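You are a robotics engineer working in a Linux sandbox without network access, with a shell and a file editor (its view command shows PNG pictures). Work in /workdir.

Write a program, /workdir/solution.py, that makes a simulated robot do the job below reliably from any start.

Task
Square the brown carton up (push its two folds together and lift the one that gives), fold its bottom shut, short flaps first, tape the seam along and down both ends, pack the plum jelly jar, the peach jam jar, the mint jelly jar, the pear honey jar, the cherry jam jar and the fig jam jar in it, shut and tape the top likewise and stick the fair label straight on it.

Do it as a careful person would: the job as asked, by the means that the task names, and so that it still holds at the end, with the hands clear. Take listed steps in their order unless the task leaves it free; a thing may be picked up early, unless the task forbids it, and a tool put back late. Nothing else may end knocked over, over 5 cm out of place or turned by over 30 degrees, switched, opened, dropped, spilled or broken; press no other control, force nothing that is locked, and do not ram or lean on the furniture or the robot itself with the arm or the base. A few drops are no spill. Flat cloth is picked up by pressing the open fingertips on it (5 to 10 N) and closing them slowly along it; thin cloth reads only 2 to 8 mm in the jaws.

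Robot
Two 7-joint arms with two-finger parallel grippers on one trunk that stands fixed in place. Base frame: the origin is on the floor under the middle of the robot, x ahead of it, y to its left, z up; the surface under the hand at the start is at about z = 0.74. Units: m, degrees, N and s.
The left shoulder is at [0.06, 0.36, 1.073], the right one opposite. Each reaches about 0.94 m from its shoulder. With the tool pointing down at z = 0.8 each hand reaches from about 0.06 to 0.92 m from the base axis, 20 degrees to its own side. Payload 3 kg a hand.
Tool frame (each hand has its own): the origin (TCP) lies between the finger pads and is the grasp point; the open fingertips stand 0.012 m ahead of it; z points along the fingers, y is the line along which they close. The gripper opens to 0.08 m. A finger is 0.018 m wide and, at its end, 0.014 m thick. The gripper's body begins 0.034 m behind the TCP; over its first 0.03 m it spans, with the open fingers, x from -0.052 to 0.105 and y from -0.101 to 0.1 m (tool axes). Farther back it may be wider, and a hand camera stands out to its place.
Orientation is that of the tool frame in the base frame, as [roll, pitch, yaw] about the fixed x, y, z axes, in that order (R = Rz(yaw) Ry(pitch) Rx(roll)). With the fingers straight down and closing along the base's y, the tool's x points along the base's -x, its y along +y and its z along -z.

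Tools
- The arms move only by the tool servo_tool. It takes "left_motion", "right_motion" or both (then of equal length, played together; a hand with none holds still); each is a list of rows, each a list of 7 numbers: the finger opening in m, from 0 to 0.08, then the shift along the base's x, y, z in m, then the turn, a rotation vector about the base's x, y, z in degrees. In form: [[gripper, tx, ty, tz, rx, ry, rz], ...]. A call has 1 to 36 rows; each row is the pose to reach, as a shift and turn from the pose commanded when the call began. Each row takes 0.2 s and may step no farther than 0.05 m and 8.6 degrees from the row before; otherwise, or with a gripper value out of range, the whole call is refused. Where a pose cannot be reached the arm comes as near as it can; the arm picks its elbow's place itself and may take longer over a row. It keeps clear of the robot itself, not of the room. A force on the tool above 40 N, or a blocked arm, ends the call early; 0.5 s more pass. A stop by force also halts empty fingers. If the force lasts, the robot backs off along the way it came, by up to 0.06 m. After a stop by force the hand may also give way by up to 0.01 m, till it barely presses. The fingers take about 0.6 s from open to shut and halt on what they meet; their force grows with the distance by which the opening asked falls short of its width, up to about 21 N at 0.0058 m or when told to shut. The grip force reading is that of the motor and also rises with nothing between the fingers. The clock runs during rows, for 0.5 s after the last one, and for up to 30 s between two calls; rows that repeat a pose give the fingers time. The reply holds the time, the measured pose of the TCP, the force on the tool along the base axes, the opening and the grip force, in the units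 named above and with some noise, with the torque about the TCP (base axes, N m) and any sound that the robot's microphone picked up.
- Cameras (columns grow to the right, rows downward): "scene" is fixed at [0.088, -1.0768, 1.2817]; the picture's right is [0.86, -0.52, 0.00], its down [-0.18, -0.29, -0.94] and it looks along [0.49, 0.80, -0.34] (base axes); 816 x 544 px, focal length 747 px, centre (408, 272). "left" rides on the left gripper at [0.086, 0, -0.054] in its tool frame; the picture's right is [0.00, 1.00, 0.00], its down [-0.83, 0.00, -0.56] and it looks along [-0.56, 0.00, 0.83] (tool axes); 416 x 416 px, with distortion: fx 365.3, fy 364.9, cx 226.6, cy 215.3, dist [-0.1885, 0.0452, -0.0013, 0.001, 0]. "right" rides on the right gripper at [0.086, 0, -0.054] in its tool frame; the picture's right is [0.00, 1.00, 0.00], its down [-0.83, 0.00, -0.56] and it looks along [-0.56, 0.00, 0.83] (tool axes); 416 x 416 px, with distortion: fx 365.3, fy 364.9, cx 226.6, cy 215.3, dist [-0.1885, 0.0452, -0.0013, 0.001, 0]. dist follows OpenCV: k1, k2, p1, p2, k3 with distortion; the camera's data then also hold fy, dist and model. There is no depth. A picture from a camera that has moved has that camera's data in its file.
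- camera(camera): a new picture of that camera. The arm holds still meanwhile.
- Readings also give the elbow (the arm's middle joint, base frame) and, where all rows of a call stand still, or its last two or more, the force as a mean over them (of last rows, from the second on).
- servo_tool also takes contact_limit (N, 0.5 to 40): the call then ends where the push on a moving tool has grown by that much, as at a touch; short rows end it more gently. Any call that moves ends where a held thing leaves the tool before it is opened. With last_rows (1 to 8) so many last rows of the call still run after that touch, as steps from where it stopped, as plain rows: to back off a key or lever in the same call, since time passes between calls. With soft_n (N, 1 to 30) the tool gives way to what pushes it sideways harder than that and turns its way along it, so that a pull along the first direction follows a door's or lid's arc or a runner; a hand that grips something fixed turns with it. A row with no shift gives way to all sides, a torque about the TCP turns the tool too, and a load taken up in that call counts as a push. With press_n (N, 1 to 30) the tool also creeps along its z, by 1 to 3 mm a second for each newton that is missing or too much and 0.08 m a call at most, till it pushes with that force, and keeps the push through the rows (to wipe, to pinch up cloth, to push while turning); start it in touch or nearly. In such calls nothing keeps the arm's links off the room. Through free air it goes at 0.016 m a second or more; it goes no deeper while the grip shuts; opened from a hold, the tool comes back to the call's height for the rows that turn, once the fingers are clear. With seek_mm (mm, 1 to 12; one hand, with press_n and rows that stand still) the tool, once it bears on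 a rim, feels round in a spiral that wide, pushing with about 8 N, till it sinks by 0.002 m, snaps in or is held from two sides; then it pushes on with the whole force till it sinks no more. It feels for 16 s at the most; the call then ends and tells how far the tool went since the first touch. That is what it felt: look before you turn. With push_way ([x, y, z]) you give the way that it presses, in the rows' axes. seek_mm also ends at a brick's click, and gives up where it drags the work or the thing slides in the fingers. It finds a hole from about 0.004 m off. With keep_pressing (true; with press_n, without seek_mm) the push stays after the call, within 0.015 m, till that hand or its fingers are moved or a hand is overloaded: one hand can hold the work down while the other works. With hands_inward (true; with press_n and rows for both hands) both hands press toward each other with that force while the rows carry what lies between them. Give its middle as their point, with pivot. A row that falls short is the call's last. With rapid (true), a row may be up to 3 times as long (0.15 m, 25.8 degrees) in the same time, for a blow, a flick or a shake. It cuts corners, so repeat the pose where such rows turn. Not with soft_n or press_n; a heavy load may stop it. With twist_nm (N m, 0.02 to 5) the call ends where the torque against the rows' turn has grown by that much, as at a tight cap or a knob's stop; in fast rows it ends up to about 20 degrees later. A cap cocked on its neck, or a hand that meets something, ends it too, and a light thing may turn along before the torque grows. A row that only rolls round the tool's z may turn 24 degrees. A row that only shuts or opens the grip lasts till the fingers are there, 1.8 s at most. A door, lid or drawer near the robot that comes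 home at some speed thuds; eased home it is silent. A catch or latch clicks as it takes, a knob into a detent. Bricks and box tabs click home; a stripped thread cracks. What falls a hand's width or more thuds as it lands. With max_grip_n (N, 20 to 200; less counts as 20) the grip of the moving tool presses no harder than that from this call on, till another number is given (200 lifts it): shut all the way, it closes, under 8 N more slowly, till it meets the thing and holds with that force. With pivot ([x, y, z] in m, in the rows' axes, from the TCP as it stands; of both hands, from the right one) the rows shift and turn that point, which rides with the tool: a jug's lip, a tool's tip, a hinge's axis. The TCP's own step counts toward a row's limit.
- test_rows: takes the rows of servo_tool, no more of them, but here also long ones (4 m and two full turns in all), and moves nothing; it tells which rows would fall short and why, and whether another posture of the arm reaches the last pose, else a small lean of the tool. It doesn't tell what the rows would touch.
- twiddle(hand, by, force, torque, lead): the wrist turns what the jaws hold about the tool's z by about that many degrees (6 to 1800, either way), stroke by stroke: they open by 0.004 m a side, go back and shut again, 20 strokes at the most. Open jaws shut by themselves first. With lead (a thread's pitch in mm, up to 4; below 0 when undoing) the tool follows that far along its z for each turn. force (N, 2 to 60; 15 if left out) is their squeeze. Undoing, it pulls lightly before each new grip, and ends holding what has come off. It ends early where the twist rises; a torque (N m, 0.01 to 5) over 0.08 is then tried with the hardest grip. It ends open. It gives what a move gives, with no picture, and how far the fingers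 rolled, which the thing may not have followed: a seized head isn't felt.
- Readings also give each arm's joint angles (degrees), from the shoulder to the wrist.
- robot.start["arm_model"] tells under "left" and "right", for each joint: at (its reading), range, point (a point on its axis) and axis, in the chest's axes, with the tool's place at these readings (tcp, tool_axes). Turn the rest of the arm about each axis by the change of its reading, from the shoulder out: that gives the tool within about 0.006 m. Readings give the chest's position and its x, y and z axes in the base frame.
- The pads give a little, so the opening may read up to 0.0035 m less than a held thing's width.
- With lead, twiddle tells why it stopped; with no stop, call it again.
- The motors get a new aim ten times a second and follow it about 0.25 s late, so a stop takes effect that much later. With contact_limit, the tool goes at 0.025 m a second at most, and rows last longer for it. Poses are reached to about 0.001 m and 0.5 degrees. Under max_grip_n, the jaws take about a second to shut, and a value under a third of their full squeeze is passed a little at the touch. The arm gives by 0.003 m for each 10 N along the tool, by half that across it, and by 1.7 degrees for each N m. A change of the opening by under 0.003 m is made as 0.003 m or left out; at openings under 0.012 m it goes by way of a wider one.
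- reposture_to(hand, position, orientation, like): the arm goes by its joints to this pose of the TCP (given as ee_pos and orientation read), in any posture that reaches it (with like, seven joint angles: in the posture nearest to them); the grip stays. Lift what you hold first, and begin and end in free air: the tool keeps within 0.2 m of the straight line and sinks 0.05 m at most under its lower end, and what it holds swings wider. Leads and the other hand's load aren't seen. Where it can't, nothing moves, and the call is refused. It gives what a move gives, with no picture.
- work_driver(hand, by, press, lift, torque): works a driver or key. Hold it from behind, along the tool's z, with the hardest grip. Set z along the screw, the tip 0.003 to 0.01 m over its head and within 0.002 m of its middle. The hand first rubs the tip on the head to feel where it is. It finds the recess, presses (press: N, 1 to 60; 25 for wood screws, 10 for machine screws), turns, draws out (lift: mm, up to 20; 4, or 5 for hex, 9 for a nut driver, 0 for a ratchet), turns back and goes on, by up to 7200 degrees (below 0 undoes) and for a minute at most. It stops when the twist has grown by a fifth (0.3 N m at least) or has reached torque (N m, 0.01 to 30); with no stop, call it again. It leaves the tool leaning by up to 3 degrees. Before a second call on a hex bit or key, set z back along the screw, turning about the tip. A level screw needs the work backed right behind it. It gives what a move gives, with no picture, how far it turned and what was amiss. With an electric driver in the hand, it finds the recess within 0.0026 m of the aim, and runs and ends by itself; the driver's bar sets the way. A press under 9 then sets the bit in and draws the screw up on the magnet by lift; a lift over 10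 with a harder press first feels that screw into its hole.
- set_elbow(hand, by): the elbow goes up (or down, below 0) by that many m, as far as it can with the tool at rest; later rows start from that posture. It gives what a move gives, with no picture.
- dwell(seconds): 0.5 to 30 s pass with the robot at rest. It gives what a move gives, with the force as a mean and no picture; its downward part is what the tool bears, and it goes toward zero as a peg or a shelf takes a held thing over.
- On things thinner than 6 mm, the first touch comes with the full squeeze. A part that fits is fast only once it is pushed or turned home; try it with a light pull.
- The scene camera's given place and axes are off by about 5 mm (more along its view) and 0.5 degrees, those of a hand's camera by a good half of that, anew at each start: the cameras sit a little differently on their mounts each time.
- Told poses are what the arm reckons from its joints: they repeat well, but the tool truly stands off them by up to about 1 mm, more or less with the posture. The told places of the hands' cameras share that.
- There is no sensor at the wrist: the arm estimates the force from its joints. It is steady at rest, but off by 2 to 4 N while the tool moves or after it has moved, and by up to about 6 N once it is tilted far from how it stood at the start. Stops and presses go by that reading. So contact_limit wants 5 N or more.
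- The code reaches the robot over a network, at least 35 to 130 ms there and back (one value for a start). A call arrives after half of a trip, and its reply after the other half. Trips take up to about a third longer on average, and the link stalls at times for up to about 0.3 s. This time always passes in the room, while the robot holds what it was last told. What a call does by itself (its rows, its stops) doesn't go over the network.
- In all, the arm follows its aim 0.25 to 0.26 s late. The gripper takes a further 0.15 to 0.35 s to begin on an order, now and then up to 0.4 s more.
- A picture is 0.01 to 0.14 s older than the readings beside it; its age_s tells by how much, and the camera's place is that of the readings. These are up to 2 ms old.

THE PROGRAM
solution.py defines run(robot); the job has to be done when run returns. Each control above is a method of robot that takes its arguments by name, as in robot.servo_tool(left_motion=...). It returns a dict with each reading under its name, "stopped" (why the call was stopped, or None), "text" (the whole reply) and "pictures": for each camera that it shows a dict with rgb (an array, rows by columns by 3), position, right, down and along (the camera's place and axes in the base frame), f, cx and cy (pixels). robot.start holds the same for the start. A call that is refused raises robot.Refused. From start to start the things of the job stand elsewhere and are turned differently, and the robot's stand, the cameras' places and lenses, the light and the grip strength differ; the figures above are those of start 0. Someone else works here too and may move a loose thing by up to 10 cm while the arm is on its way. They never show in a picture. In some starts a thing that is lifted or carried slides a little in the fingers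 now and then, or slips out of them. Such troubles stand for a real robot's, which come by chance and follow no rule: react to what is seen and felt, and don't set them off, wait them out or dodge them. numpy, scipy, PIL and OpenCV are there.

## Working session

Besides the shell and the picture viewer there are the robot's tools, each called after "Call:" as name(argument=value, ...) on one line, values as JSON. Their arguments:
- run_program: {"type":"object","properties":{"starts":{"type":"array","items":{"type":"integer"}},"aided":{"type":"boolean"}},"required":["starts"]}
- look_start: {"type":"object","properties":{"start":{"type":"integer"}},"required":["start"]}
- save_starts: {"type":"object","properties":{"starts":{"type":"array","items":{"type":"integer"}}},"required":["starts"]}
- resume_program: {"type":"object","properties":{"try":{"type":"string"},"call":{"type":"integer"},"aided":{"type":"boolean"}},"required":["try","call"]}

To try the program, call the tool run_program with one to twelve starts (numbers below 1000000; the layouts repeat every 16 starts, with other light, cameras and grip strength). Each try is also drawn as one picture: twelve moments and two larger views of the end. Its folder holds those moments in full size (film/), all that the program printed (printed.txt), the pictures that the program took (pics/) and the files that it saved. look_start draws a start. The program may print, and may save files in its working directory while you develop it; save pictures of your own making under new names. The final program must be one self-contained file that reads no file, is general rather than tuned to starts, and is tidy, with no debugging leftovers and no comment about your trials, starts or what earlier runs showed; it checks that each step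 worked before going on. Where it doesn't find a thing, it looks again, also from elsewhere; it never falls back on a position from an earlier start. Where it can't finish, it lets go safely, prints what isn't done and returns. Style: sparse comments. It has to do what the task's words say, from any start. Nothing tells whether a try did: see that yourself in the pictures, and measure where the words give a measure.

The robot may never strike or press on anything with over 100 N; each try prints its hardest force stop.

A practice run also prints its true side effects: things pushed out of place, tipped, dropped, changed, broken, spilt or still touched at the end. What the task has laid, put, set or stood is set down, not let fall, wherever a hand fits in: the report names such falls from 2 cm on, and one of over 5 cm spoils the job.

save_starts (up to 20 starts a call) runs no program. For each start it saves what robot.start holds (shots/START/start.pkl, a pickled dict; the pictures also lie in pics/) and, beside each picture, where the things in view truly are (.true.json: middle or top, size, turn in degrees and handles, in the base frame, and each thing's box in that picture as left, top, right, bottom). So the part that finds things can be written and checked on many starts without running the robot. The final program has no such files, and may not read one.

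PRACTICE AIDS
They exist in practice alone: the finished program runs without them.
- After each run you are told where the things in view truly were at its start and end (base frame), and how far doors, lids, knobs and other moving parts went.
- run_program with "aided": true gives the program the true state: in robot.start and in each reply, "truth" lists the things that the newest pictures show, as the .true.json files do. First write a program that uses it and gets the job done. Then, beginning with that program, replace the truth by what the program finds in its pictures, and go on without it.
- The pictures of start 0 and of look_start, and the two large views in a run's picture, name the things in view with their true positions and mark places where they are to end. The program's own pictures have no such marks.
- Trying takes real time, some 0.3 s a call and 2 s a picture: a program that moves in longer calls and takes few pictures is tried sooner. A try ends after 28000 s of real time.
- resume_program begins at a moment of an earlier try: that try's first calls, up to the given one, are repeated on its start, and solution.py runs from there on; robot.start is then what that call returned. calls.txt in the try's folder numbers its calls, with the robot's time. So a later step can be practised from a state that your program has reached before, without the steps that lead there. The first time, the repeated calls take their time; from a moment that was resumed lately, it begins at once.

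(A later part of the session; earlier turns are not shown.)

```bash
cd /workdir; cut -c1-190 runs/095_start212/log.txt
```

```text
trouble: stopped in row 3 (right hand): the held thing left the tool; the commanded pose is now the measured one
=== flip 64 (0.598, -0.63)
=== recover
  #80 [ 0.723 -0.51   0.935] [0. 0. 0.] [ 0.04 -0.04  0.08] 0.0401 0.1 m68/2 ([0.673, -0.506, 0.767], 64.0, 176) 
  #82 [ 0.6  -0.35  1.16] [ 0.  0. -0.] [-0.08  0.04  0.04] 0.08 0.0 m64/4 ([0.671, -0.505, 0.767], 64.0, 175) 
  #84 [ 0.594 -0.612  0.802] [ 0. -0.  1.] [ 0.14  0.09 -0.05] 0.05 0.1 m56/4 ([0.669, -0.505, 0.768], 63.0, 174) 
  #85 [ 0.594 -0.611  0.762] [1. 0. 1.] [-0.01 -0.03  0.14] 0.05 0.1 m57/4 ([0.67, -0.506, 0.767], 63.0, 176) 
  #86 [ 0.594 -0.611  0.762] [1. 0. 1.] [ 0.01 -0.04  0.1 ] 0.022 45.0 m57/4 ([0.67, -0.506, 0.768], 62.0, 177) 
  #87 [ 0.641 -0.524  1.072] [-0.  0. -4.] [-0.21  0.11  0.  ] 0.022 44.9 m68/4 ([0.692, -0.464, 0.964], 62.0, 127) 
  #88 [ 0.769 -0.576  1.058] [-1. -1. -5.] [-0.04  0.09 -0.06] 0.022 45.1 m52/6 ([0.791, -0.573, 0.926], -43.0, 85) 
  #89 [ 0.561 -0.401  0.782] [ 1. -1.  0.] [-0.33 -0.09 -0.07] 0.022 44.8 m36/4 ([0.674, -0.473, 0.775], -40.0, 3) 
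  #90 [ 0.562 -0.4    0.77 ] [-1. -1.  2.] [-0.03 -0.27 -0.09] 0.022 45.2 m36/6 ([0.674, -0.473, 0.769], -40.0, 0) 
  #91 [ 0.56  -0.4    0.768] [0. 0. 0.] [ 0.15  0.07 -0.04] 0.05 0.0 m36/6 ([0.674, -0.473, 0.769], -40.0, 0) 
  #92 [ 0.58 -0.45  1.1 ] [-0.  0. -1.] [-0.03 -0.13 -0.05] 0.05 0.0 m54/4 ([0.674, -0.473, 0.769], -40.0, 0) 
  #93 [ 0.601 -0.35   1.16 ] [ 1. -0.  0.] [ 0.06  0.2  -0.07] 0.08 0.1 m64/4 ([0.674, -0.473, 0.769], -40.0, 0) 
  #95 [ 0.636 -0.461  0.935] [0. 0. 0.] [-0.06 -0.06  0.03] 0.0401 0.1 m55/4 ([0.674, -0.473, 0.769], -40.0, 0) 
  #97 [ 0.636 -0.462  0.805] [-0. -0.  0.] [ 0.14 -0.11 -0.05] 0.0401 0.1 m43/6 ([0.674, -0.473, 0.769], -40.0, 0) 
  #98 [ 0.636 -0.461  0.764] [-0. -1.  0.] [ 0.11  0.03 -0.03] 0.0401 0.1 m39/6 ([0.674, -0.473, 0.769], -40.0, 0) 
  #99 [ 0.636 -0.461  0.764] [-2. -1.  0.] [ 0.21  0.12 -0.03] 0.022 44.8 m39/6 ([0.675, -0.472, 0.769], -40.0, 0) 
  #100 [ 0.635 -0.461  0.914] [ 1.  0. -5.] [ 0.02  0.18 -0.18] 0.022 44.7 m45/4 ([0.674, -0.472, 0.919], -40.0, 0) 
  #101 [ 0.723 -0.511  0.798] [-1. -1. -5.] [-0.08  0.09 -0.08] 0.022 45.0 m50/6 ([0.759, -0.494, 0.803], 1.0, 0) 
  #102 [ 0.723 -0.511  0.765] [ 0. -0. -4.] [0.02 0.24 0.01] 0.022 44.7 m47/6 ([0.758, -0.494, 0.77], 1.0, 0) 
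  #103 [ 0.723 -0.51   0.765] [ 0. -0. -1.] [ 0.09 -0.03  0.09] 0.038 0.1 m47/6 ([0.76, -0.493, 0.769], 1.0, 0) 
  #104 [ 0.723 -0.51   0.79 ] [ 0. -0. -0.] [-0.09  0.   -0.07] 0.038 0.0 m49/6 ([0.76, -0.493, 0.769], 1.0, 0) 
  #105 [ 0.723 -0.511  0.916] [ 0. -1. -2.] [ 0.09 -0.03 -0.16] 0.038 0.0 m61/6 ([0.76, -0.493, 0.769], 1.0, 0) 
RESULT True [0.76, -0.493, 0.769] 1.0 0
=== flip 64 (0.598, -0.63)
trouble: stopped in row 24 (right hand): the held thing left the tool; the commanded pose is now the measured one
trouble: right hand out of reach, approached as far as the arm can: row 9 (row 9: the arm is stretched; short by 0.016 m and 3.0 degrees)
trouble: right hand out of reach, approached as far as the arm can: row 9 (row 9: the arm is stretched; short by 0.016 m and 3.0 degrees)
=== recover
  #143 [ 0.723 -0.51   0.935] [1. 0. 1.] [-0.02  0.14  0.04] 0.0401 0.0 m68/2 ([0.917, -0.485, 0.769], 97.0, 0) 
  #145 [ 0.6   -0.351  1.16 ] [ 2. -1.  0.] [ 0.13  0.17 -0.04] 0.08 0.1 m63/4 None 
  #147 [ 0.835 -0.465  1.058] [ 0. -0.  1.] [ 0.01 -0.05  0.01] 0.0401 0.0 m1/4 ([0.917, -0.485, 0.769], 97.0, 0) 
trouble: right hand out of reach, approached as far as the arm can: row 10 (row 10: the arm is stretched; short by 0.032 m and 7.0 degrees)
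  #149 [ 0.833 -0.465  1.063] [-0.  0.  0.] [0.03 0.02 0.03] 0.0549 0.1 m1/4 ([0.917, -0.485, 0.769], 97.0, 0) 
  #150 [ 0.831 -0.465  1.071] [0. 1. 1.] [-0.06 -0.03  0.  ] 0.0549 0.1 m3/4 ([0.917, -0.485, 0.769], 97.0, 0) 
  #156 [ 0.835 -0.497  1.038] [-0.  0.  1.] [-0.02  0.07  0.03] 0.0399 0.1 m2/4 ([0.917, -0.485, 0.769], 97.0, 0) 
trouble: right hand out of reach, approached as far as the arm can: row 10 (row 10: the arm is stretched; short by 0.023 m and 6.0 degrees)
  #158 [ 0.833 -0.497  1.046] [ 0.  0. -0.] [-0.04  0.04  0.02] 0.0549 0.0 m0/4 ([0.917, -0.485, 0.769], 97.0, 0) 
  #159 [ 0.832 -0.496  1.05 ] [ 0.  0. -0.] [ 0.01  0.04 -0.02] 0.0549 0.2 m-1/4 ([0.917, -0.485, 0.769], 97.0, 0) 
  #165 [ 0.834 -0.497  1.038] [-0.  0. -1.] [ 0.05 -0.08 -0.03] 0.0399 0.0 m0/4 ([0.917, -0.485, 0.769], 97.0, 0) 
trouble: right hand out of reach, approached as far as the arm can: row 10 (row 10: the arm is stretched; short by 0.024 m and 6.0 degrees)
  #167 [ 0.834 -0.496  1.044] [ 0.  0. -1.] [ 0.04 -0.11 -0.01] 0.0549 0.1 m0/4 ([0.917, -0.485, 0.769], 97.0, 0) 
  #168 [ 0.832 -0.496  1.05 ] [-0.  1. -1.] [-0.11 -0.08  0.05] 0.0549 0.1 m1/4 ([0.917, -0.485, 0.769], 97.0, 0) 
RESULT None [0.917, -0.485, 0.769] 97.0 0
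```

```bash
cd /workdir && ls && wc -l src/*.py && diff -r keep/src_093 src
```

```text
__pycache__
dev
keep
pics
runs
shots
solution.py
src
start0
v
   69 src/a_geo.py
  153 src/b_see.py
  306 src/c_fit.py
  119 src/d_arms.py
  167 src/e_poses.py
  719 src/f_job.py
 1533 total
diff -r keep/src_093/e_poses.py src/e_poses.py
111c111,112
<             R, opening = turn(self.n, np.interp(angle, (-60, 20), (-6, 0))) @ R, 0.045
---
>             # Wide open, the inner finger clears this flap; narrower, it passes the opposite one.
>             R, opening = turn(self.n, np.interp(angle, (-60, 20), (-4, 0))) @ R, np.interp(angle, (-25, 25), (0.08, 0.045))
116a118,121
> 
>     def off_short(self, h):
>         p, out = self.pull_short(h, 97)[0], SIDE[h] * self.n
>         return (p + 0.03 * Z + 0.012 * out,), (p + 0.09 * Z + 0.08 * out,)
diff -r keep/src_093/f_job.py src/f_job.py
458c458
<         start = min(*self.standing[4:6], 0) - 2
---
>         start = min(*self.standing[4:6], -60) - 2
463a464,468
>         self.go("right", *box.off_short("right"), looking_at(box.origin, box.yaw - 90, 0.4))
>         view = self.look("right")
>         for out in (box.l, -box.l):
>             spread = box.flap(out, -60, 0.05, 0)[0]
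>             need(is_card(view.along(spread, spread - 0.05 * box.n)).mean() < 0.5, "a short top flap still sticks out")
465,466c470,471
<             p, out, beside = self.aim[h][0], SIDE[h] * box.n, box.push_long(h, angle, 0.014)
<             self.go(h, (p + 0.03 * Z + 0.012 * out,), (p + 0.09 * Z + 0.08 * out,), raised(beside, 0.08), beside)
---
>             beside = box.push_long(h, angle, 0.014)
>             self.go(h, *(box.off_short(h) if h == "left" else ()), raised(beside, 0.08), beside)
```

```bash
cd /workdir && cat src/f_job.py | sed -n 1,420p
```

```text
# ---------------------------------------------------------------- the job

# Where the carton is worked on (x, y, yaw), chosen so that both arms reach all round it.
FLAT_PLACE = vec(0.70, -0.05, -90)
WORK_PLACE = vec(0.68, -0.10, -8)
LANDING_PLACE = vec(0.68, -0.18, -8)
SHOULDER = {"left": vec(0.06, 0.36), "right": vec(0.06, -0.36)}
ASIDE = {"left": vec(0.58, 0.32, 1.1), "right": vec(0.58, -0.45, 1.1)}
PARKING = {"left": ((0.76, 0.68, 0.60), (0.52, 0.555)), "right": ((0.745, 0.67, 0.595), (-0.72, -0.755))}
WRIST_MIDDLE = {"left": -45, "right": 45}
# Openings for a jar that lies on its side.
ACROSS, BY_ENDS = 0.067, 0.08
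EDGE = {"left": (0.16, 0.52), "right": (-0.36, -0.6)}
# Hand, l, n and the hand's yaw for which its fingers fit between the jars.
SLOTS = (("left", 0, -0.038, 90), ("left", 0, 0.038, 90), ("left", -0.056, -0.028, 132),
         ("right", -0.056, 0.028, 228), ("right", 0.056, 0.028, 132), ("right", 0.056, -0.028, 228))
NEUTRAL = {"left": (5, 10, 5, 105, 0, 60, -20), "right": (0, 5, 5, 110, 0, 60, -20)}
FLAP_POSTURE = (67, 31, -25, 121, -125, 51, 74)
SQUEEZE_POSTURE = {"left": (2, 60, 15, 78, 70, 78, -135), "right": (-25, 40, 28, 119, 92, 60, -158)}
LABEL_POSTURE = (-52, 64, 56, 110, -115, 32, -25)
LYING_SPREAD, STANDING_SPREAD = (0.015, 0.015, 5, 12), (0.015, 0.015, 5, 3, 8, 8, 8, 8)


def need(condition, trouble):
    if not condition:
        raise Failed(trouble)


class Job(Arms):
    def __init__(self, robot):
        super().__init__(robot)
        self.held, self.tried = {}, []
        self.lying = self.standing = self.gun = self.gun_home = self.label = self.spots = self.views = None
        self.peeled = self.nipped = False

    def attempt(self, action, *arguments, **options):
        try:
            action(*arguments, **options)
        except (Failed, self.robot.Refused):
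            pass

    def holds(self, h):
        return h in self.held and self.opening(h) > 0.001 and not self.grip[h]

    def let_go(self):
        """Puts down what the hands hold and takes them up and away."""
        for h in ("right", "left"):
            self.wait(0.5)
            for _ in range(3):
                if self.holds(h):
                    self.attempt(self.go, h, raised(self.aim[h], 0.1), step=0.03)
                    self.attempt(self.put_down, h, *self.held[h])
            if self.holds(h):
                self.attempt(self.lower, h, raised(self.aim[h], -0.3), 10)
            self.held.pop(h, None)
            p, R = self.aim[h]
            opening = 0.0 if h == "left" and self.nipped else max(self.grip[h], min(self.opening(h) + 0.015, 0.08))
            self.attempt(self.go, h, (p, R, opening), (p - 0.05 * R[:, 2],))
            self.attempt(self.go, h, raised(self.aim[h], np.clip(1.08 - self.aim[h][0][2], 0, 0.25)))
        for h in HANDS:
            self.attempt(self.reposture, h, (ASIDE[h], DOWN), NEUTRAL[h])

    def put_down(self, h, pose, height, opening, slow=0.033):
        self.go(h, raised(pose, height), raised(pose, slow), step=0.04)
        self.set_down(h, pose, min(height, 0.15), opening, 10)

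    def set_down(self, h, pose, height, opening, limit):
        need(self.lower(h, pose, limit) < 0.03, "something is in the way")
        self.go(h, (None, None, opening))
        self.held.pop(h)
        self.go(h, raised(self.aim[h], 0.025), step=0.0125)
        self.go(h, raised(pose, height))

    # ------------------------------------------------------------ looking

    def scan(self, h):
        """Views of the hand's side of the table from more and more places."""
        for x, y, z in ((0.6, 0.3, 1.16), (0.6, 0.5, 1.16), (0.6, 0.12, 1.16),
                        (0.7, 0.35, 1.1), (0.62, 0.6, 1.1), (0.52, 0.4, 1.1)):
            self.go(h, (vec(x, SIDE[h] * y - 0.05, z), DOWN, 0.08))
            yield self.look(h)

    def search(self, h, finder, name):
        for view in self.scan(h):
            found = finder(view)
            if found is not None:
                return found
        raise Failed(f"the {name} isn't in sight")

    def survey_jars(self, count):
        """Lids of the jars that stand on the table, from left to right."""
        lids, seen = [], []
        for views in zip(*map(self.scan, HANDS)):
            seen += views
            for lid in [lid for view in views for lid in find_lids(view)]:
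                inside = self.standing is not None and apart(lid, self.standing) < 0.11
                if not inside and apart(lid, self.label) > 0.05 and all(apart(lid, other) > 0.03 for other in lids):
                    lids.append(lid)
            if len(lids) >= count:
                return sorted(lids, key=lambda lid: -lid[1])
        self.stand_jar(seen, self.fixtures() + [drum(lid, 0.026, 0) for lid in lids])
        raise Failed("a jar had fallen over")

    def see_fallen(self, h, jar, near):
        for yaw in sorted((180, 130, 230), key=lambda a: abs(cosd(a - jar[2]))):
            p, R = looking_at(vec(*jar[:2], TABLE + 0.026), yaw, 0.3)
            self.go(h, (p - 1.3 * max(apart(p, SHOULDER[h]) - 0.77, 0) * X, R, 0.08))
            seen = find_fallen_jar(self.look(h), near)
            if seen is not None:
                return seen
        raise Failed("the fallen jar isn't in sight")

    def overlook(self, point):
        """Both cameras look at the point from the robot's side, and again from elsewhere if asked."""
        for yaw, distance in ((125, 0.48), (100, 0.55), (145, 0.58)):
            self.both(lambda h: [(*looking_at(point, SIDE[h] * yaw, distance), 0.08)])
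            yield [self.look(h) for h in HANDS]

    def see_sleeve(self, *corners):
        middle = vec(0.7, -0.1, TABLE + 0.04) if self.lying is None else Sleeve(self.lying).at(0, -0.05, 0.05)
        for views in self.overlook(middle):
            if corners:
                guesses = [np.r_[self.lying[:3], corner] for corner in corners]
                found = find_carton(views, lying_shape, guesses, LYING_SPREAD)
            else:
                found = find_flat_carton(views)
            if found is not None:
                self.lying = found
                return Sleeve(found)
        raise Failed("the carton isn't in sight")

    def see_box(self, upright, *flaps):
        """flaps: pairs of angles that the short and the long upper flaps may have."""
        guesses = [np.r_[self.standing[:3], 90, short, short, long, long] for short, long in flaps]
        for views in self.overlook(vec(*self.standing[:2], rim_height(upright) - 0.025)):
            found = find_carton(views, lambda p: standing_shape(p, upright), guesses, STANDING_SPREAD)
            if found is not None:
                self.standing, self.views = found, views
                return Box(found, upright)
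        raise Failed("the carton isn't in sight")

    # ------------------------------------------------------------ jars

    def best_grip(self, h, middle, grips, tilts, near):
        """Yaw, tilt and opening of the grip that is best in reach, clear of the things near and not yet tried in vain."""
        x, y = SHOULDER[h] - middle[:2]
        reach, inward, rated = math.hypot(x, y), math.degrees(math.atan2(y, x)) % 360, []
        for yaw, opening in grips:
            yaw = nearest_turn(yaw, inward + WRIST_MIDDLE[h], 360)
            facing, twist = cosd(yaw - inward), abs(yaw - inward - WRIST_MIDDLE[h])
            tilt = np.clip(360 * max(reach - 0.78, 0) * facing / max(facing ** 2, 0.01), *tilts)
            short = max(reach - 0.79 - 0.15 * sind(tilt) * facing, 0) + 0.001 * max(twist - 160, 0)
            failures = sum(same_place((*middle[:2], yaw), grip, 0.02, 20) for grip in self.tried)
            depth = hindrance((middle, lean(heading(yaw), tilt), opening), near)
            rated.append((depth + 2.5 * short + 0.015 * failures + 1e-5 * abs(yaw - inward), yaw, tilt, opening))
        self.tried.append((*middle[:2], min(rated)[1]))
        return min(rated)[1:]

    def take_jar(self, h, lid, R, offset):
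        back = 0.06 * R[:, 2] * (1, 1, 0)
        self.go(h, (lid + 0.13 * Z - back, R, 0.074), (lid + (0.06 + np.linalg.norm(back)) * Z - back,))
        seen = lid_centre(self.look(h), lid)
        need(seen is not None and apart(seen, lid) < 0.013, "a jar isn't where it was")
        self.go(h, (seen + offset * (1, 1, 0) + 0.022 * Z,), step=0.025)
        need(self.lower(h, (seen + offset,), 12) < 0.013, "something is in the way")
        width = self.shut(h)
        self.held[h], self.tried = ((seen + offset, R), 0.12, 0.074), []
        need(0.046 < width < 0.056, "the fingers missed a jar")
        return width

    def take_fallen(self, h, hold, opening):
        self.go(h, (*raised(hold, 0.14), opening), raised(hold, 0.065))
        need(self.lower(h, hold, 12) < 0.013, "something is in the way")
        self.held[h], self.tried = (hold, 0.12, opening), []
        need(abs(opening - self.shut(h) - 0.016) < 0.006, "the fingers missed the fallen jar")

    def stand_jar(self, views, near):
        """Lays a fallen jar near the table's edge with its lid to the robot, and tips it up by the lid."""
        jar = next((jar for jar in (find_fallen_jar(view, near) for view in views) if jar is not None), None)
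        need(jar is not None, "not all jars are in sight")
        h = "left" if jar[1] > -0.1 else "right"
        site = max((vec(0.63, y, TABLE + 0.035) for y in np.linspace(*EDGE[h], 13)), key=lambda p: min(
            0.06, *(room(p + s * Y, near) for s in (-0.07, 0, 0.07))) - 0.01 * apart(p, jar))
        carton = [] if self.standing is None else standing_shape(self.standing, True)
        for _ in range(4):
            jar = self.see_fallen(h, jar, near)
            if same_place(jar, (*site[:2], 180), 0.015, 15):
                break
            middle, grips = vec(*jar[:2], site[2]), [(jar[2] + 90 * k, (ACROSS, BY_ENDS)[k % 2]) for k in range(4)]
            yaw, tilt, opening = self.best_grip(h, middle, grips, (-45, 33), near + carton)
            goal = np.clip(nearest_turn(yaw + 180 - jar[2], 180 + WRIST_MIDDLE[h], 360), 90, 270)
            self.go(h, (None, lean(heading(90 + yaw / 2), 0)))
            self.take_fallen(h, (middle, lean(heading(yaw), tilt)), opening)
            self.go(h, *[(middle + t * (site - middle) + 0.11 * Z, lean(heading(yaw + t * (goal - yaw)), tilt))
                         for t in np.linspace(0, 1, 4)])
            self.put_down(h, (site, lean(heading(goal), tilt * (opening == ACROSS))), 0.1, opening - 0.002)
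            jar = vec(*site[:2], jar[2] + goal - yaw)
        else:
            raise Failed("the fallen jar doesn't stay where it is laid")
        out = heading(jar[2])
        self.take_fallen(h, (vec(*jar[:2], TABLE + 0.027) + 0.02 * out, lean(out, 33)), ACROSS)
        self.go(h, raised(self.aim[h], 0.06))
        self.put_down(h, (vec(0.605, site[1], TABLE + 0.053), lean(out, -52)), 0.04, 0.07)
        self.go(h, raised(self.aim[h], 0.05), (self.aim[h][0] + 0.15 * Z, DOWN))

    def park_jars(self):
        """Makes room round the carton."""
        if self.spots is None:
            self.label = self.search("left", find_label, "label")
            self.gun = self.search("right", find_gun, "tape gun")
            rows = {h: [[vec(x, y, LID) for x in xs] for y in ys] for h, (xs, ys) in PARKING.items()}
            self.spots = {h: max(rows[h], key=lambda row: min(0.07, *(room(p, self.fixtures()) for p in row))) for h in HANDS}
        lids = self.survey_jars(6)
        self.park("left", lids[:3])
        self.park("right", lids[3:])

    def fixtures(self):
        head = vec(*self.gun[:2], TABLE) + turn(Z, self.gun[2]) @ vec(0.195, -0.022, 0)
        return feeder_shape(self.label) + gun_shape(self.gun) + [drum(head, 0.03, 0.052)]

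    def park(self, h, lids):
        """Moves the jars that are off the hand's parking spots on to free ones; returns where all of them stand."""
        lids = sorted(lids, key=lambda lid: lid[0])
        for k, lid in enumerate(lids):
            if all(apart(lid, spot) > 0.015 for spot in self.spots[h]):
                others = [drum(other, 0.026, 0) for other in lids if other is not lid]
                reach, grips = apart(lid, SHOULDER[h]), [(yaw, 0.074) for yaw in range(90, 271, 15)]
                need(reach < 0.925, "a jar stands out of reach")
                yaw, tilt, _ = self.best_grip(h, lid - 0.007 * Z, grips, (0, 42), self.fixtures() + others)
                # The farthest jars are taken by the fingertips.
                offset = vec(-np.clip(reach - 0.894, 0, 0.021), 0, -0.007)
                self.take_jar(h, lid, lean(heading(yaw), tilt), turn(Z, yaw - 180) @ offset)
                lids[k] = max(self.spots[h], key=lambda spot: min(room(spot, others), 0.04))
                self.go(h, raised(self.aim[h], 0.1))
                self.put_down(h, (lids[k] + offset + 0.0005 * Z, lean(-X, tilt)), 0.1, 0.074)
        return lids

    def calibrate(self):
        """Finds how the hand cameras sit by looking at the parked jars from several sides."""
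        sightings = {h: [] for h in HANDS}
        for yaw, distance in ((180, 0.22), (110, 0.24), (120, 0.45), (180, 0.45), (230, 0.42), (235, 0.24)):
            self.both(lambda h: [(*looking_at(self.spots[h][1], SIDE[h] * yaw, distance), 0.08)])
            for h in HANDS:
                view = self.look(h)
                seen = [lid_centre(view, spot) for spot in self.spots[h]]
                sightings[h] += [(view, k, view.project(lid)) for k, lid in enumerate(seen) if lid is not None]
        self.both(lambda h: [raised(self.aim[h], 0.1), (ASIDE[h], DOWN)])
        for h in HANDS:
            self.reposture(h, self.aim[h], NEUTRAL[h])
            need(len(sightings[h]) >= 10, "the parked jars aren't in sight")
            self.mount[h], misfit = camera_mount(sightings[h], self.spots[h])
            need(misfit < 5, "the views of the parked jars don't agree")

    def empty_slots(self):
        box = self.see_box(True, (-60, -65))
        self.both(lambda h: [(ASIDE[h], DOWN)])
        return box, [slot for slot in SLOTS if all(lid_centre(view, box.lid(*slot[1:3])) is None for view in self.views)]

    def pack(self):
        box, slots = self.empty_slots()
        for lid, (h, l, n, yaw) in zip(self.name_jars(slots), slots):
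            other = HANDS[h == "left"]
            if apart(self.aim[other][0], box.origin) < 0.33:
                self.go(other, (ASIDE[other], DOWN))
            width = self.take_jar(h, lid, DOWN, -0.003 * Z)
            self.go(h, raised(self.aim[h], 0.15))
            place = box.lid(l, n) - 0.003 * Z, tool(-Z, heading(box.yaw + yaw))
            self.put_down(h, place, 0.15, width + 0.007, slow=0.075)
        need(not self.empty_slots()[1], "not all jars stand in the carton")

    def name_jars(self, slots):
        """Lids of the jars that are still to pack in the order of the list, each hand's by their colours."""
        lids, ordered = self.survey_jars(len(slots)), []
        for h, jams in zip(HANDS, (JAMS[:3], JAMS[3:])):
            own = self.park(h, lids[len(ordered):][:sum(slot[0] == h for slot in slots)])
            if len(own) > 1:
                self.go(h, looking_at(np.mean(own, 0) - 0.03 * Z, SIDE[h] * 120, 0.3))
                view = self.look(h)
                colours = np.array([jam_colour(view, lid) for lid in own])
                order = min(permutations(range(len(own))), key=lambda o: np.sum((colours[list(o)] - jams[-len(own):]) ** 2))
                own = [own[k] for k in order]
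            ordered += own
        return ordered

    # ------------------------------------------------------------ squaring up

    def slide_flat(self):
        """Both hands press on the flat carton and slide it to where they reach its folds."""
        for press in (0.003, 0.003, 0.004, 0.005, 0.005):
            sleeve = self.see_sleeve()
            if same_place(self.lying, FLAT_PLACE, 0.012, 4):
                return sleeve
            way = [Sleeve(p) for p in np.linspace(self.lying, np.r_[FLAT_PLACE, 2], 7)]
            self.both(lambda h: [sleeve.on_flat(h, -0.15), sleeve.on_flat(h, -0.02)])
            self.both(lambda h: [sleeve.on_flat(h, -0.004)], step=0.008)
            self.both(lambda h: [sleeve.on_flat(h, press)], step=0.0015)
            self.both(lambda h: [place.on_flat(h, press) for place in way[1:]], step=0.008, deg=3)
            self.both(lambda h: [way[-1].on_flat(h, -0.1)])
            self.lying = np.r_[FLAT_PLACE, 2]
        raise Failed("the flat carton doesn't slide")

    def open_folds(self, sleeve):
        def folds(gap, up=0.0):
            return {"left": [raised(sleeve.left_fold(gap), up)], "right": [raised(sleeve.right_fold(gap), up)]}

        self.move(folds(0.01, 0.1))
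        self.move(folds(0.006, 0.012), step=0.025)
        self.move(folds(0.005), step=0.002)
        self.move(folds(-0.005), step=0.003)
        lifts = ((3, 6), (6, 6), (12, 6), (20, 10), (30, 20), (40, 28), (50, 36), (60, 44))
        self.move({"left": [sleeve.left_fold(-0.0075, tilt) for _, tilt in lifts],
                   "right": [sleeve.right_fold(-0.0075, corner) for corner, _ in lifts]}, step=0.005, deg=4)
        self.wait(2)
        self.go("right", *[sleeve.right_fold(0.0004 * (60 - a) - 0.0075, a) for a in (50, 40, 30, 20)], step=0.015)
        clear = sleeve.right_fold(0.025, 20)
        self.move({"left": [raised(sleeve.left_fold(0.008, 44), 0.01), raised(sleeve.left_fold(0.03, 20), 0.2)],
                   "right": [clear, raised(clear, 0.15)]})

    def overbend(self, sleeve, seconds):
        """Bends the corners well past square, since the card springs back."""
        waiting = sleeve.at(-0.17, 0.12, 0.22), turn(Y, -20) @ DOWN, 0.07
        beside = sleeve.right_wall(sleeve.corner - 3, 0.012)
        self.move({"left": [waiting], "right": [raised(beside, 0.2)]})
        self.move({"left": [sleeve.lower_flap(0.04, 0.03), sleeve.lower_flap(0, 0.005)], "right": [beside]}, step=0.035)
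        self.go("left", sleeve.lower_flap(0, -0.006), step=0.004)
        self.go("right", *map(sleeve.right_wall, sweep(sleeve.corner, 135.5, 5)))
        self.wait(seconds)
        self.go("right", *map(sleeve.right_wall, sweep(135.5, 63, 5)), raised(sleeve.right_wall(63, 0.01), 0.12))
        self.go("left", sleeve.lower_flap(0, 0.01), sleeve.lower_flap(0.06, 0.04), step=0.02)
        self.go("left", waiting)

    def square(self):
        if self.lying is None or self.see_sleeve(2, 25, 90, 50, 70).corner < 12:
            self.open_folds(self.slide_flat())
            need(self.see_sleeve(25, 2, 40).corner >= 12, "the folds didn't give")
        for seconds in (12, 18, 25):
            if self.lying[3] > 87:
                return
            self.overbend(Sleeve(self.lying), seconds)
            self.see_sleeve(90, 70)
        need(self.lying[3] > 84, "the carton springs back from square")

    def has_stood_up(self):
        """After a mishap the tube may lie or stand."""
        views = next(self.overlook(vec(*WORK_PLACE[:2], TABLE + 0.09)))
        lying = find_carton(views, lying_shape, [self.lying], LYING_SPREAD)
        standing = find_carton(views, standing_shape, [np.r_[WORK_PLACE, 90, 0, 0, 0, 0]], STANDING_SPREAD)
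        if standing is None or (lying is not None and overlap(views, lying_shape(lying)) > overlap(views, standing_shape(standing))):
            return False
        self.standing = standing
        return True

    def stand_up(self):
        """Stands the tube on its top flaps, so that the bottom can be shut from above."""
        if self.standing is not None and self.has_stood_up():
            return
        sleeve = self.see_sleeve(90)
        hold, goal = sleeve.upper_flap(), Box(WORK_PLACE, False).pinch()
        ready = hold[0] - 0.1 * hold[1][:, 2], hold[1]
        self.move({"left": [(vec(0.48, 0.18, 1.1), turn(Y, -30) @ DOWN, 0.06)],
                   "right": [looking_at(sleeve.at(0, -0.02, 0.06), -100, 0.55)]})
        self.reposture("left", raised(ready, 0.18), FLAP_POSTURE)
        self.go("left", ready, step=0.03)
        seen = find_carton([self.look("right")], lying_shape, [self.lying], LYING_SPREAD)
        need(seen is None or same_place(seen, self.lying, 0.008, 3), "the carton isn't where it was")
        self.move({"left": [hold], "right": [(ASIDE["right"], DOWN)]}, step=0.03)
        self.carry_by_flap([raised(hold[:2], 0.125), raised(goal, 0.06)], goal)
        self.reposture("left", looking_at(goal[0] - 0.08 * Z, 125, 0.48), NEUTRAL["left"])
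        need(self.has_stood_up(), "the carton doesn't stand")

    def carry_by_flap(self, way, goal):
        need(0.001 < self.shut("left") < 0.007, "the fingers missed the flap")
        self.held["left"], self.standing = (goal, 0.06, 0.05), WORK_PLACE
        self.go("left", *way, raised(goal, 0.015), step=0.018, deg=5)
        self.set_down("left", goal, 0.09, 0.05, 7)

    def settle(self, upright, *flaps):
        """Lifts the carton to the work place by a flap that still stands up, if it is off it."""
        for _ in range(4):
            box = self.see_box(upright, *flaps)
            if same_place(self.standing, WORK_PLACE, 0.009, 3) or abs(self.standing[6]) > 12:
                return box
            hold, goal = box.pinch(0.05), Box(WORK_PLACE, upright).pinch()
            self.move({"left": [raised(hold, 0.08)], "right": [(ASIDE["right"], DOWN)]})
            self.go("left", hold, step=0.025)
            self.carry_by_flap([raised(hold[:2], 0.015)], goal)
        raise Failed("the carton doesn't stay at the work place")

    # ------------------------------------------------------------ flaps

    def fold_short(self):
        box = self.settle(False, (0, 0), (90, 0))
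        self.both(lambda h: [raised(box.push_short(h, 0, 0.01), 0.04)])
        self.both(lambda h: [box.push_short(h, 0, 0.01)] + [box.push_short(h, a) for a in sweep(0, 120)], step=0.015)
        self.both(lambda h: [(vec(*self.aim[h][0][:2], box.origin[2] - 0.038),)], step=0.004)
        self.wait(9)
        # The pads would drag the carton up by a flap that hangs down, so they first give way along its arc.
        self.both(lambda h: [(self.aim[h][0] + 0.015 * SIDE[h] * box.l + 0.01 * Z,)], step=0.004)
        self.both(lambda h: [raised(self.aim[h], 0.105)], step=0.02)
        self.see_box(False, (90, 0), (0, 0))
        need(min(self.standing[4:6]) > 65, "the short flaps have sprung back")

    def fold_long(self):
        box = self.settle(False, (90, 0), (90, 50))
        self.both(lambda h: [raised(box.push_long(h, 0, 0.01), 0.07), box.push_long(h, 0, 0.01)])
        self.both(lambda h: [box.push_long(h, a) for a in sweep(0, 84)], step=0.015, contact_limit=16)
        self.both(lambda h: [box.push_long(h, 92)], step=0.004)
        self.wait(7)
        self.both(lambda h: [box.push_long(h, a) for a in sweep(92, 45)] + [raised(box.push_long(h, 45, 0.01), 0.1)])
        self.see_box(False, (90, 50), (90, 0))
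        need(min(self.standing[6:]) > 28, "the long flaps have sprung back")

    def bottom_is_up(self):
        box = self.see_box(False, (90, 90))
        seam = np.vstack([view.along(box.at(-0.09, 0, 0), box.at(0.09, 0, 0)) for view in self.views])
        return (is_tape(seam) & (seam[:, 0] > 0.75)).mean() > 0.5

    def turn_over(self):
```

```bash
cd /workdir && cat src/f_job.py | sed -n 420,720p
```

```text
    def turn_over(self):
        """Both hands squeeze the long walls and roll the carton end over end."""
        if not self.bottom_is_up():
            return
        box, goal = Box(self.standing, False), Box(LANDING_PLACE, True)
        low, high = 0.1, 0.17
        end = HIGH + FLAP + BOARD / 2 - low
        for h in HANDS:
            self.go(h, (box.at(-0.03, 0.2 * SIDE[h], 0.2),))
            self.reposture(h, box.squeeze(h, 0, 0.34, 0.08), SQUEEZE_POSTURE[h])
        self.both(lambda h: [box.squeeze(h, 0, low + 0.01, 0.04), box.squeeze(h, 0, low, 0.008)], step=0.03)
        self.both(lambda h: [box.squeeze(h, 0, low, -0.004)], step=0.003)
        self.both(lambda h: [box.squeeze(h, 0, high, -0.004)], step=0.015)
        self.both(lambda h: [box.squeeze(h, roll, high, -0.004) for roll in sweep(0, 180, 6)])
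        self.both(lambda h: [goal.squeeze(h, 180, z, -0.004) for z in (0.15, end + 0.012)], step=0.015, deg=3)
        self.both(lambda h: [goal.squeeze(h, 180, end + 0.001, -0.004), goal.squeeze(h, 180, end + 0.003, 0.007)], step=0.004)
        self.both(lambda h: [goal.squeeze(h, 180, end + 0.05, 0.015), goal.squeeze(h, 180, 0.32, 0.08)], step=0.035)
        self.standing = LANDING_PLACE
        for h in HANDS:
            self.reposture(h, looking_at(goal.origin, SIDE[h] * 125, 0.48), NEUTRAL[h])
        need(not self.bottom_is_up(), "the carton hasn't turned over")

    def spread_flaps(self):
        """Bends the top flaps outward, out of the hands' way."""
        box = self.settle(True, (0, 0), (0, -65), (-60, -65))
        for pose, angle in ((box.spread_long, -118), (box.spread_short, -110)):
            self.both(lambda h: [raised(pose(h, 0, 0.008), 0.07)])
            self.both(lambda h: [pose(h, 0, 0.008)] + [pose(h, a) for a in sweep(0, angle)], step=0.018)
            self.wait(6)
            self.both(lambda h: [pose(h, a) for a in sweep(angle, -55, 10)] + [raised(pose(h, -55), 0.12)])
        self.see_box(True, (-60, -65), (0, -65), (0, 0))
        need(max(self.standing[4:]) < -40, "the top flaps don't stay open")

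    def shut_top(self):
        """The left hand keeps both short flaps down until the first long flap lies over them."""
        box = self.see_box(True, (-60, -65), (55, -65), (80, 38))
        if min(self.standing[6:]) > 28:
            return
        start = min(*self.standing[4:6], -60) - 2
        self.both(lambda h: [raised(box.pull_short(h, start, 0.012), 0.12)])
        self.both(lambda h: [box.pull_short(h, start, 0.012)], step=0.02)
        self.both(lambda h: [box.pull_short(h, a) for a in sweep(start, 40)], step=0.015)
        self.move({"left": [box.pull_short("left", max(a - 28, 40)) for a in sweep(40, 126)],
                   "right": [box.pull_short("right", min(a, 97)) for a in sweep(40, 126)]}, step=0.015)
        self.go("right", *box.off_short("right"), looking_at(box.origin, box.yaw - 90, 0.4))
        view = self.look("right")
        for out in (box.l, -box.l):
            spread = box.flap(out, -60, 0.05, 0)[0]
            need(is_card(view.along(spread, spread - 0.05 * box.n)).mean() < 0.5, "a short top flap still sticks out")
        for h, angle, reached in (("right", self.standing[7] - 2, 65), ("left", self.standing[6] - 2, -24)):
            beside = box.push_long(h, angle, 0.014)
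            self.go(h, *(box.off_short(h) if h == "left" else ()), raised(beside, 0.08), beside)
            self.go(h, *[box.push_long(h, a) for a in sweep(angle, reached)], step=0.015)
        self.go("right", *[box.push_long("right", a) for a in sweep(65, 91)], step=0.015)
        self.go("left", *[box.push_long("left", a) for a in sweep(-24, 90)], step=0.015)
        self.wait(7)
        self.both(lambda h: [box.push_long(h, a) for a in sweep(90, 34, 14)] + [raised(box.push_long(h, 34, 0.02), 0.08)])
        self.see_box(True, (80, 38), (55, 0), (55, -65))
        need(min(self.standing[6:]) > 28, "the top flaps have sprung back")

    # ------------------------------------------------------------ tape

    def turn_gun_over(self):
        """Lifts it by the handle's end until it hangs, and lays it down on its other side."""
        ahead, way, site = heading(self.gun[2]), heading(-40), vec(0.56, -0.4, TABLE + 0.04)
        hold = vec(*self.gun[:2], TABLE + 0.022) - 0.063 * ahead, lean(-ahead, 0)
        self.go("right", (*raised(hold, 0.2), 0.05), raised(hold, 0.04))
        need(self.lower("right", hold, 12) < 0.008, "something is in the way")
        need(0.019 < self.shut("right") < 0.025, "the fingers missed the gun's handle")
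        arc = [(site + 0.31 * (1 - cosd(a)) * way + 0.25 * sind(a) * Z, lean(way, -15 - a / 3)) for a in sweep(90, 0)]
        self.go("right", (hold[0] + 0.15 * Z + 0.03 * ahead,), (hold[0] + 0.31 * Z + 0.1 * ahead,), step=0.025)
        self.go("right", (vec(0.7, -0.5, TABLE + 0.32), lean(-X, 0)), (None, lean(way, 0)), raised(arc[0], 0.03), step=0.03)
        self.go("right", *arc, step=0.02)
        self.lower("right", raised(arc[-1], -0.012), 10)
        self.go("right", (None, None, 0.05))
        self.go("right", raised(arc[-1], 0.15), (ASIDE["right"], DOWN))
        self.gun = self.search("right", find_gun, "tape gun")

    def hover_over_gun(self):
        for _ in range(5):
            above = gun_hold(self.gun)[0]
            self.go("right", (above + 0.25 * Z, turn(Z, self.gun[2]) @ DOWN, 0.04), (above + 0.17 * Z,))
            expected, seen = self.gun, find_gun(self.look("right"))
            self.gun = self.search("right", find_gun, "tape gun") if seen is None else seen
            if self.gun[4] < 0:
                self.turn_gun_over()
            elif seen is not None and same_place(seen, expected, 0.004, 2):
                return
        raise Failed("the tape gun isn't seen clearly")

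    def take_gun(self):
        self.hover_over_gun()
        hold = gun_hold(self.gun)
        self.go("right", raised(hold, 0.04))
        self.go("right", hold, step=0.005, contact_limit=15)
        need(0.019 < self.shut("right") < 0.025, "the fingers missed the gun's handle")
        if self.gun_home is None:
            self.gun_home = self.gun
        self.gun = self.gun_home
        self.held["right"] = (raised(gun_hold(self.gun), 0.001), 0.15, 0.038)
        self.go("right", raised(hold, 0.15), step=0.03)

    def put_gun_back(self):
        if not self.holds("right"):
            self.take_gun()
        self.put_down("right", *self.held["right"])
        self.gun_home = None

    def press_until(self, sound, pose, depths, box, limit):
        """Presses the gun on an end wall, step by step, until the sound comes or the push has grown to the limit."""
        before = self.force("right")
        for depth in depths:
            self.go("right", pose(depth), step=0.005)
            if sound in self.heard or abs((self.force("right") - before) @ box.l) > limit:
                return depth
        return None

    def is_taped(self, box):
        """Looks along the seam from both ends."""
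        for h, way, yaw in (("left", -1, 160), ("right", 1, -30)):
            before = self.aim[h]
            self.go(h, looking_at(box.at(way * HALF_L, 0, -0.01), box.yaw + yaw, 0.185))
            view = self.look(h)
            self.go(h, before)
            seam = [view.along(box.at(0, n, 0), box.at(way * 0.104, n, 0)) for n in (-0.012, 0.012)]
            wall = view.along(box.at(way * HALF_L, 0, -0.002), box.at(way * HALF_L, 0, -0.038))
            if min(is_tape(line).mean() for line in seam + [wall]) < 0.9:
                return False
        return True

    def tape(self, upright):
        for strip in range(3):
            box = self.see_box(upright, (90, 90), (90, 55), (80, 38))
            if (strip or min(self.standing[6:]) > 65) and self.is_taped(box):
                break
            need(strip < 2, "the tape doesn't cover the seam and both ends")
            self.lay_tape(box)
        if self.gun_home is not None:
            self.put_gun_back()

    def lay_tape(self, box):
        end, top, first, low = HALF_L + ROLLER, BOARD / 2 + ROLLER, -0.034, -0.04
        self.move({"left": [raised(box.clamp(30), 0.08)], "right": [(ASIDE["right"], DOWN)]})
        self.go("left", box.clamp(30, -0.008), step=0.025)
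        for angle in (45, 60, 75):
            self.go("left", box.clamp(angle), step=0.005)
        self.go("left", box.clamp(90), box.clamp(90, 0.006), step=0.004)
        self.take_gun()

        self.go("right", box.roller(end + 0.02, 0.09, 14), step=0.04, deg=7)
        self.go("right", box.roller(end + 0.01, 0, 14), box.roller(end + 0.007, first, 14), step=0.02)
        depth = self.press_until("rip", lambda d: box.roller(end - d, first, 14), np.arange(0.002, 0.024, 0.003), box, 8)
        need(depth is not None, "the tape doesn't take on the far end")
        self.go("right", *[box.roller(end - depth - 0.003, z, swing) for z, swing in ((first, 14), (low, 14), (-0.006, 16))],
                step=0.005)
        self.go("right", box.roller(end - 0.002, -0.004, 14), box.roller(end - 0.002, top + 0.006, 14),
                box.roller(0.096, top + 0.006, 5), step=0.005, deg=4)
        hanging = self.force("right")[2]
        self.go("right", box.roller(0.096, top - 0.003, 5), step=0.003)
        top += np.clip((self.force("right")[2] - hanging - 13) / 2500, -0.006, 0.006)
        self.go("right", box.roller(0.05, top - 0.003, 0), step=0.008)
        need(self.opening("right") < 0.0245, "the gun has turned in the fingers")

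        self.go("left", raised(self.aim["left"], 0.03), box.steady(0.03), box.steady(0.004))
        self.go("left", box.steady(-0.007), step=0.004)
        self.go("right", *[box.roller(l, top - 0.003, swing) for l, swing in ((0, 0), (-0.05, 5), (-0.09, 15), (-0.105, 20))],
                step=0.008, deg=3)
        self.go("right", box.roller(-0.106, top + 0.005, 22), box.roller(-end - 0.008, top + 0.002, 45),
                box.roller(-end - 0.008, -0.008, 76), step=0.008, deg=5)
        self.go("left", box.steady(-0.007, 8), deg=5)
        depth = self.press_until("rip", lambda d: box.roller(d - end, -0.008, 76), np.arange(-0.002, 0.017, 0.003), box, 4.5)
        need(depth is not None, "the tape doesn't take on the near end")
        self.go("right", box.roller(depth + 0.003 - end, low, 76), step=0.004)
        self.go("right", box.roller(depth - 0.003 - end, low, 60), box.roller(depth - 0.003 - end, low, 40), deg=4)
        if "snap" not in self.heard:
            self.press_until("snap", lambda d: box.roller(depth + d - end, low, 38), np.arange(-0.001, 0.014, 0.002), box, 9)
        self.go("right", box.roller(-end - 0.03, low, 40), step=0.01)
        p, R = box.roller(-end - 0.03, 0, 34)
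        self.go("right", (p - 0.13 * box.n, R), (vec(0.52, -0.4, box.origin[2] + 0.24),), step=0.03)
        self.go("left", box.steady(0.03, 8), box.steady(0.16, 8))
        self.put_gun_back()

    # ------------------------------------------------------------ label

    def peel_label(self):
        self.both(lambda h: [looking_at(vec(*self.label[:2], LABEL_Z), 180, 0.26) if h == "left" else (ASIDE[h], DOWN)])
        seen = find_label(self.look("left"))
        if seen is None and self.peeled:
            return
        self.label = self.search("left", find_label, "label") if seen is None else seen
        ahead, self.peeled = heading(self.label[2]), True

        def at(along, up, pitch, opening=None):
            return nip(vec(*self.label[:2], LABEL_Z + up) + along * ahead, ahead, pitch, opening)

        self.go("left", (at(-0.1, 0.24, 40)[0], None, 0.03))
        self.reposture("left", at(-0.04, 0.17, 40), LABEL_POSTURE)
        self.go("left", at(-0.08, 0.07, 40), step=0.03)
        self.go("left", at(-0.063, 0.019, 40), at(-0.032, -0.003, 40), at(-0.032, 0.012, 40), step=0.012)
        self.shut("left")
        self.nipped = True
        self.go("left", at(-0.033, 0.018, 42), at(-0.03, 0.03, 45), at(-0.018, 0.058, 45), step=0.005)
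        self.go("left", at(-0.023, 0.1, 45), step=0.01)
        self.go("left", at(-0.04, 0.14, 45))

    def held_label(self, box):
        """How the label sits in the left hand, as the right camera sees it over the carton."""
        hover = nip(box.at(-0.009, LABEL_N, 0.087), box.l, 40, 0.0)
        if angle_between(self.aim["left"][1], hover[1]) > 60:
            self.reposture("left", raised(hover, 0.15), LABEL_POSTURE)
        self.go("left", raised(hover, 0.035), hover, step=0.03, deg=6)
        for yaw in (-70, -50):
            self.go("right", (*looking_at(box.at(0.02, LABEL_N, 0.055), box.yaw + yaw, 0.25), 0.08))
            seat = best_fit([self.look("right")], lambda p: held_label_shape(p, self.pose("left")),
                            [(0, 0, 0, 8), (0.012, 0, 15, 8), (0.012, 0, -15, 8)], (0.01, 0.008, 10, 3), 0.55, paperness)
            if seat is not None:
                return seat
        return None

    def lay_label(self, box, seat):
        """Lays it far end first; the right hand holds it down while the left finger comes off the glue."""
        def at(along, up, opening=None):
            p, R, _ = nip(box.at(along, LABEL_N, BOARD / 2 + up), box.l, 40)
            straight = R @ turn(Y, -seat[2])
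            return p - 0.002 * R[:, 2] - straight @ vec(seat[1], 0, max(seat[0], -0.004)), straight, opening

        self.go("left", at(-0.009, 0.08), at(-0.009, 0.07))
        self.go("left", at(-0.015, 0.055), at(-0.022, 0.042), at(-0.028, 0.029), at(-0.031, 0.019), step=0.005)
        self.go("right", box.pin_label(0.1), box.pin_label(0.02))
        self.go("right", box.pin_label(-0.0035), step=0.004)
        self.nipped = False
        self.go("left", at(-0.031, 0.022, 0.008), (), ())
        self.go("left", at(-0.047, 0.027), at(-0.066, 0.034), step=0.004)
        self.move({"left": [at(-0.09, 0.1), at(-0.09, 0.2)], "right": [box.pin_label(0.06), (ASIDE["right"], DOWN)]})
        self.reposture("left", (ASIDE["left"], DOWN), NEUTRAL["left"])

    def laid_label(self, box):
        for yaw, distance in ((180, 0.28), (230, 0.34)):
            self.go("right", (*looking_at(box.at(0, LABEL_N, 0), box.yaw + yaw, distance), 0.08))
            label = find_label(self.look("right"), box.origin[2] + BOARD / 2)
            if label is not None and apart(label, box.origin) < 0.1:
                return label
        return None

    def stick_label(self):
        box, label = Box(self.standing, True), None
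        if not self.nipped:
            box = self.see_box(True, (90, 90))
            self.both(lambda h: [(ASIDE[h], DOWN)])
            label = self.laid_label(box) if self.peeled else None
            if label is None:
                self.peel_label()
        if label is None:
            seat = self.held_label(box)
            self.nipped = seat is not None
            need(self.nipped, "the label isn't in the fingers")
            self.lay_label(box, seat)
            label = self.laid_label(box)
            need(label is not None, "the label isn't on the carton")
        self.press_label(label, box.origin[2] + BOARD / 2)
        need(abs(label[2] - box.yaw) < 4, "the label is askew")

    def press_label(self, label, top):
        for opening in (0.044, 0.016):
            presses = [(vec(*label[:2], top + 0.012) + along * heading(label[2]), turn(Z, label[2]) @ DOWN, opening)
                       for along in (0.0375, 0.0125, -0.0125, -0.0375)]
            self.go("right", raised(presses[0], 0.02), (), ())
            self.go("right", *[raised(press, z) for press in presses for z in (0.008, -0.0035, -0.0035, -0.0035, 0.008)], step=0.007)
        self.go("right", raised(self.aim["right"], 0.1), (ASIDE["right"], DOWN, 0.08))


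# What is done, how, and how often it may be tried.
STEPS = (("making room round the carton", Job.park_jars, 12),
         ("checking the hand cameras", Job.calibrate, 3),
         ("squaring the carton", Job.square, 4),
         ("standing it bottom up", Job.stand_up, 5),
         ("folding the short bottom flaps", Job.fold_short, 4),
         ("folding the long bottom flaps", Job.fold_long, 3),
         ("taping the bottom", lambda job: job.tape(False), 5),
         ("turning the carton over", Job.turn_over, 3),
         ("opening the top", Job.spread_flaps, 4),
         ("packing the jars", Job.pack, 12),
         ("shutting the top", Job.shut_top, 3),
         ("taping the top", lambda job: job.tape(True), 5),
         ("sticking the label on", Job.stick_label, 4))


def run(robot):
    job = Job(robot)
    for number, (name, step, tries) in enumerate(STEPS):
        for _ in range(tries):
            try:
                step(job)
                break
            except (Failed, robot.Refused) as trouble:
                print(f"Trouble in {name}: {trouble}")
                job.let_go()
        else:
            print("Not done: " + ", ".join(entry[0] for entry in STEPS[number:]))
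            return
```

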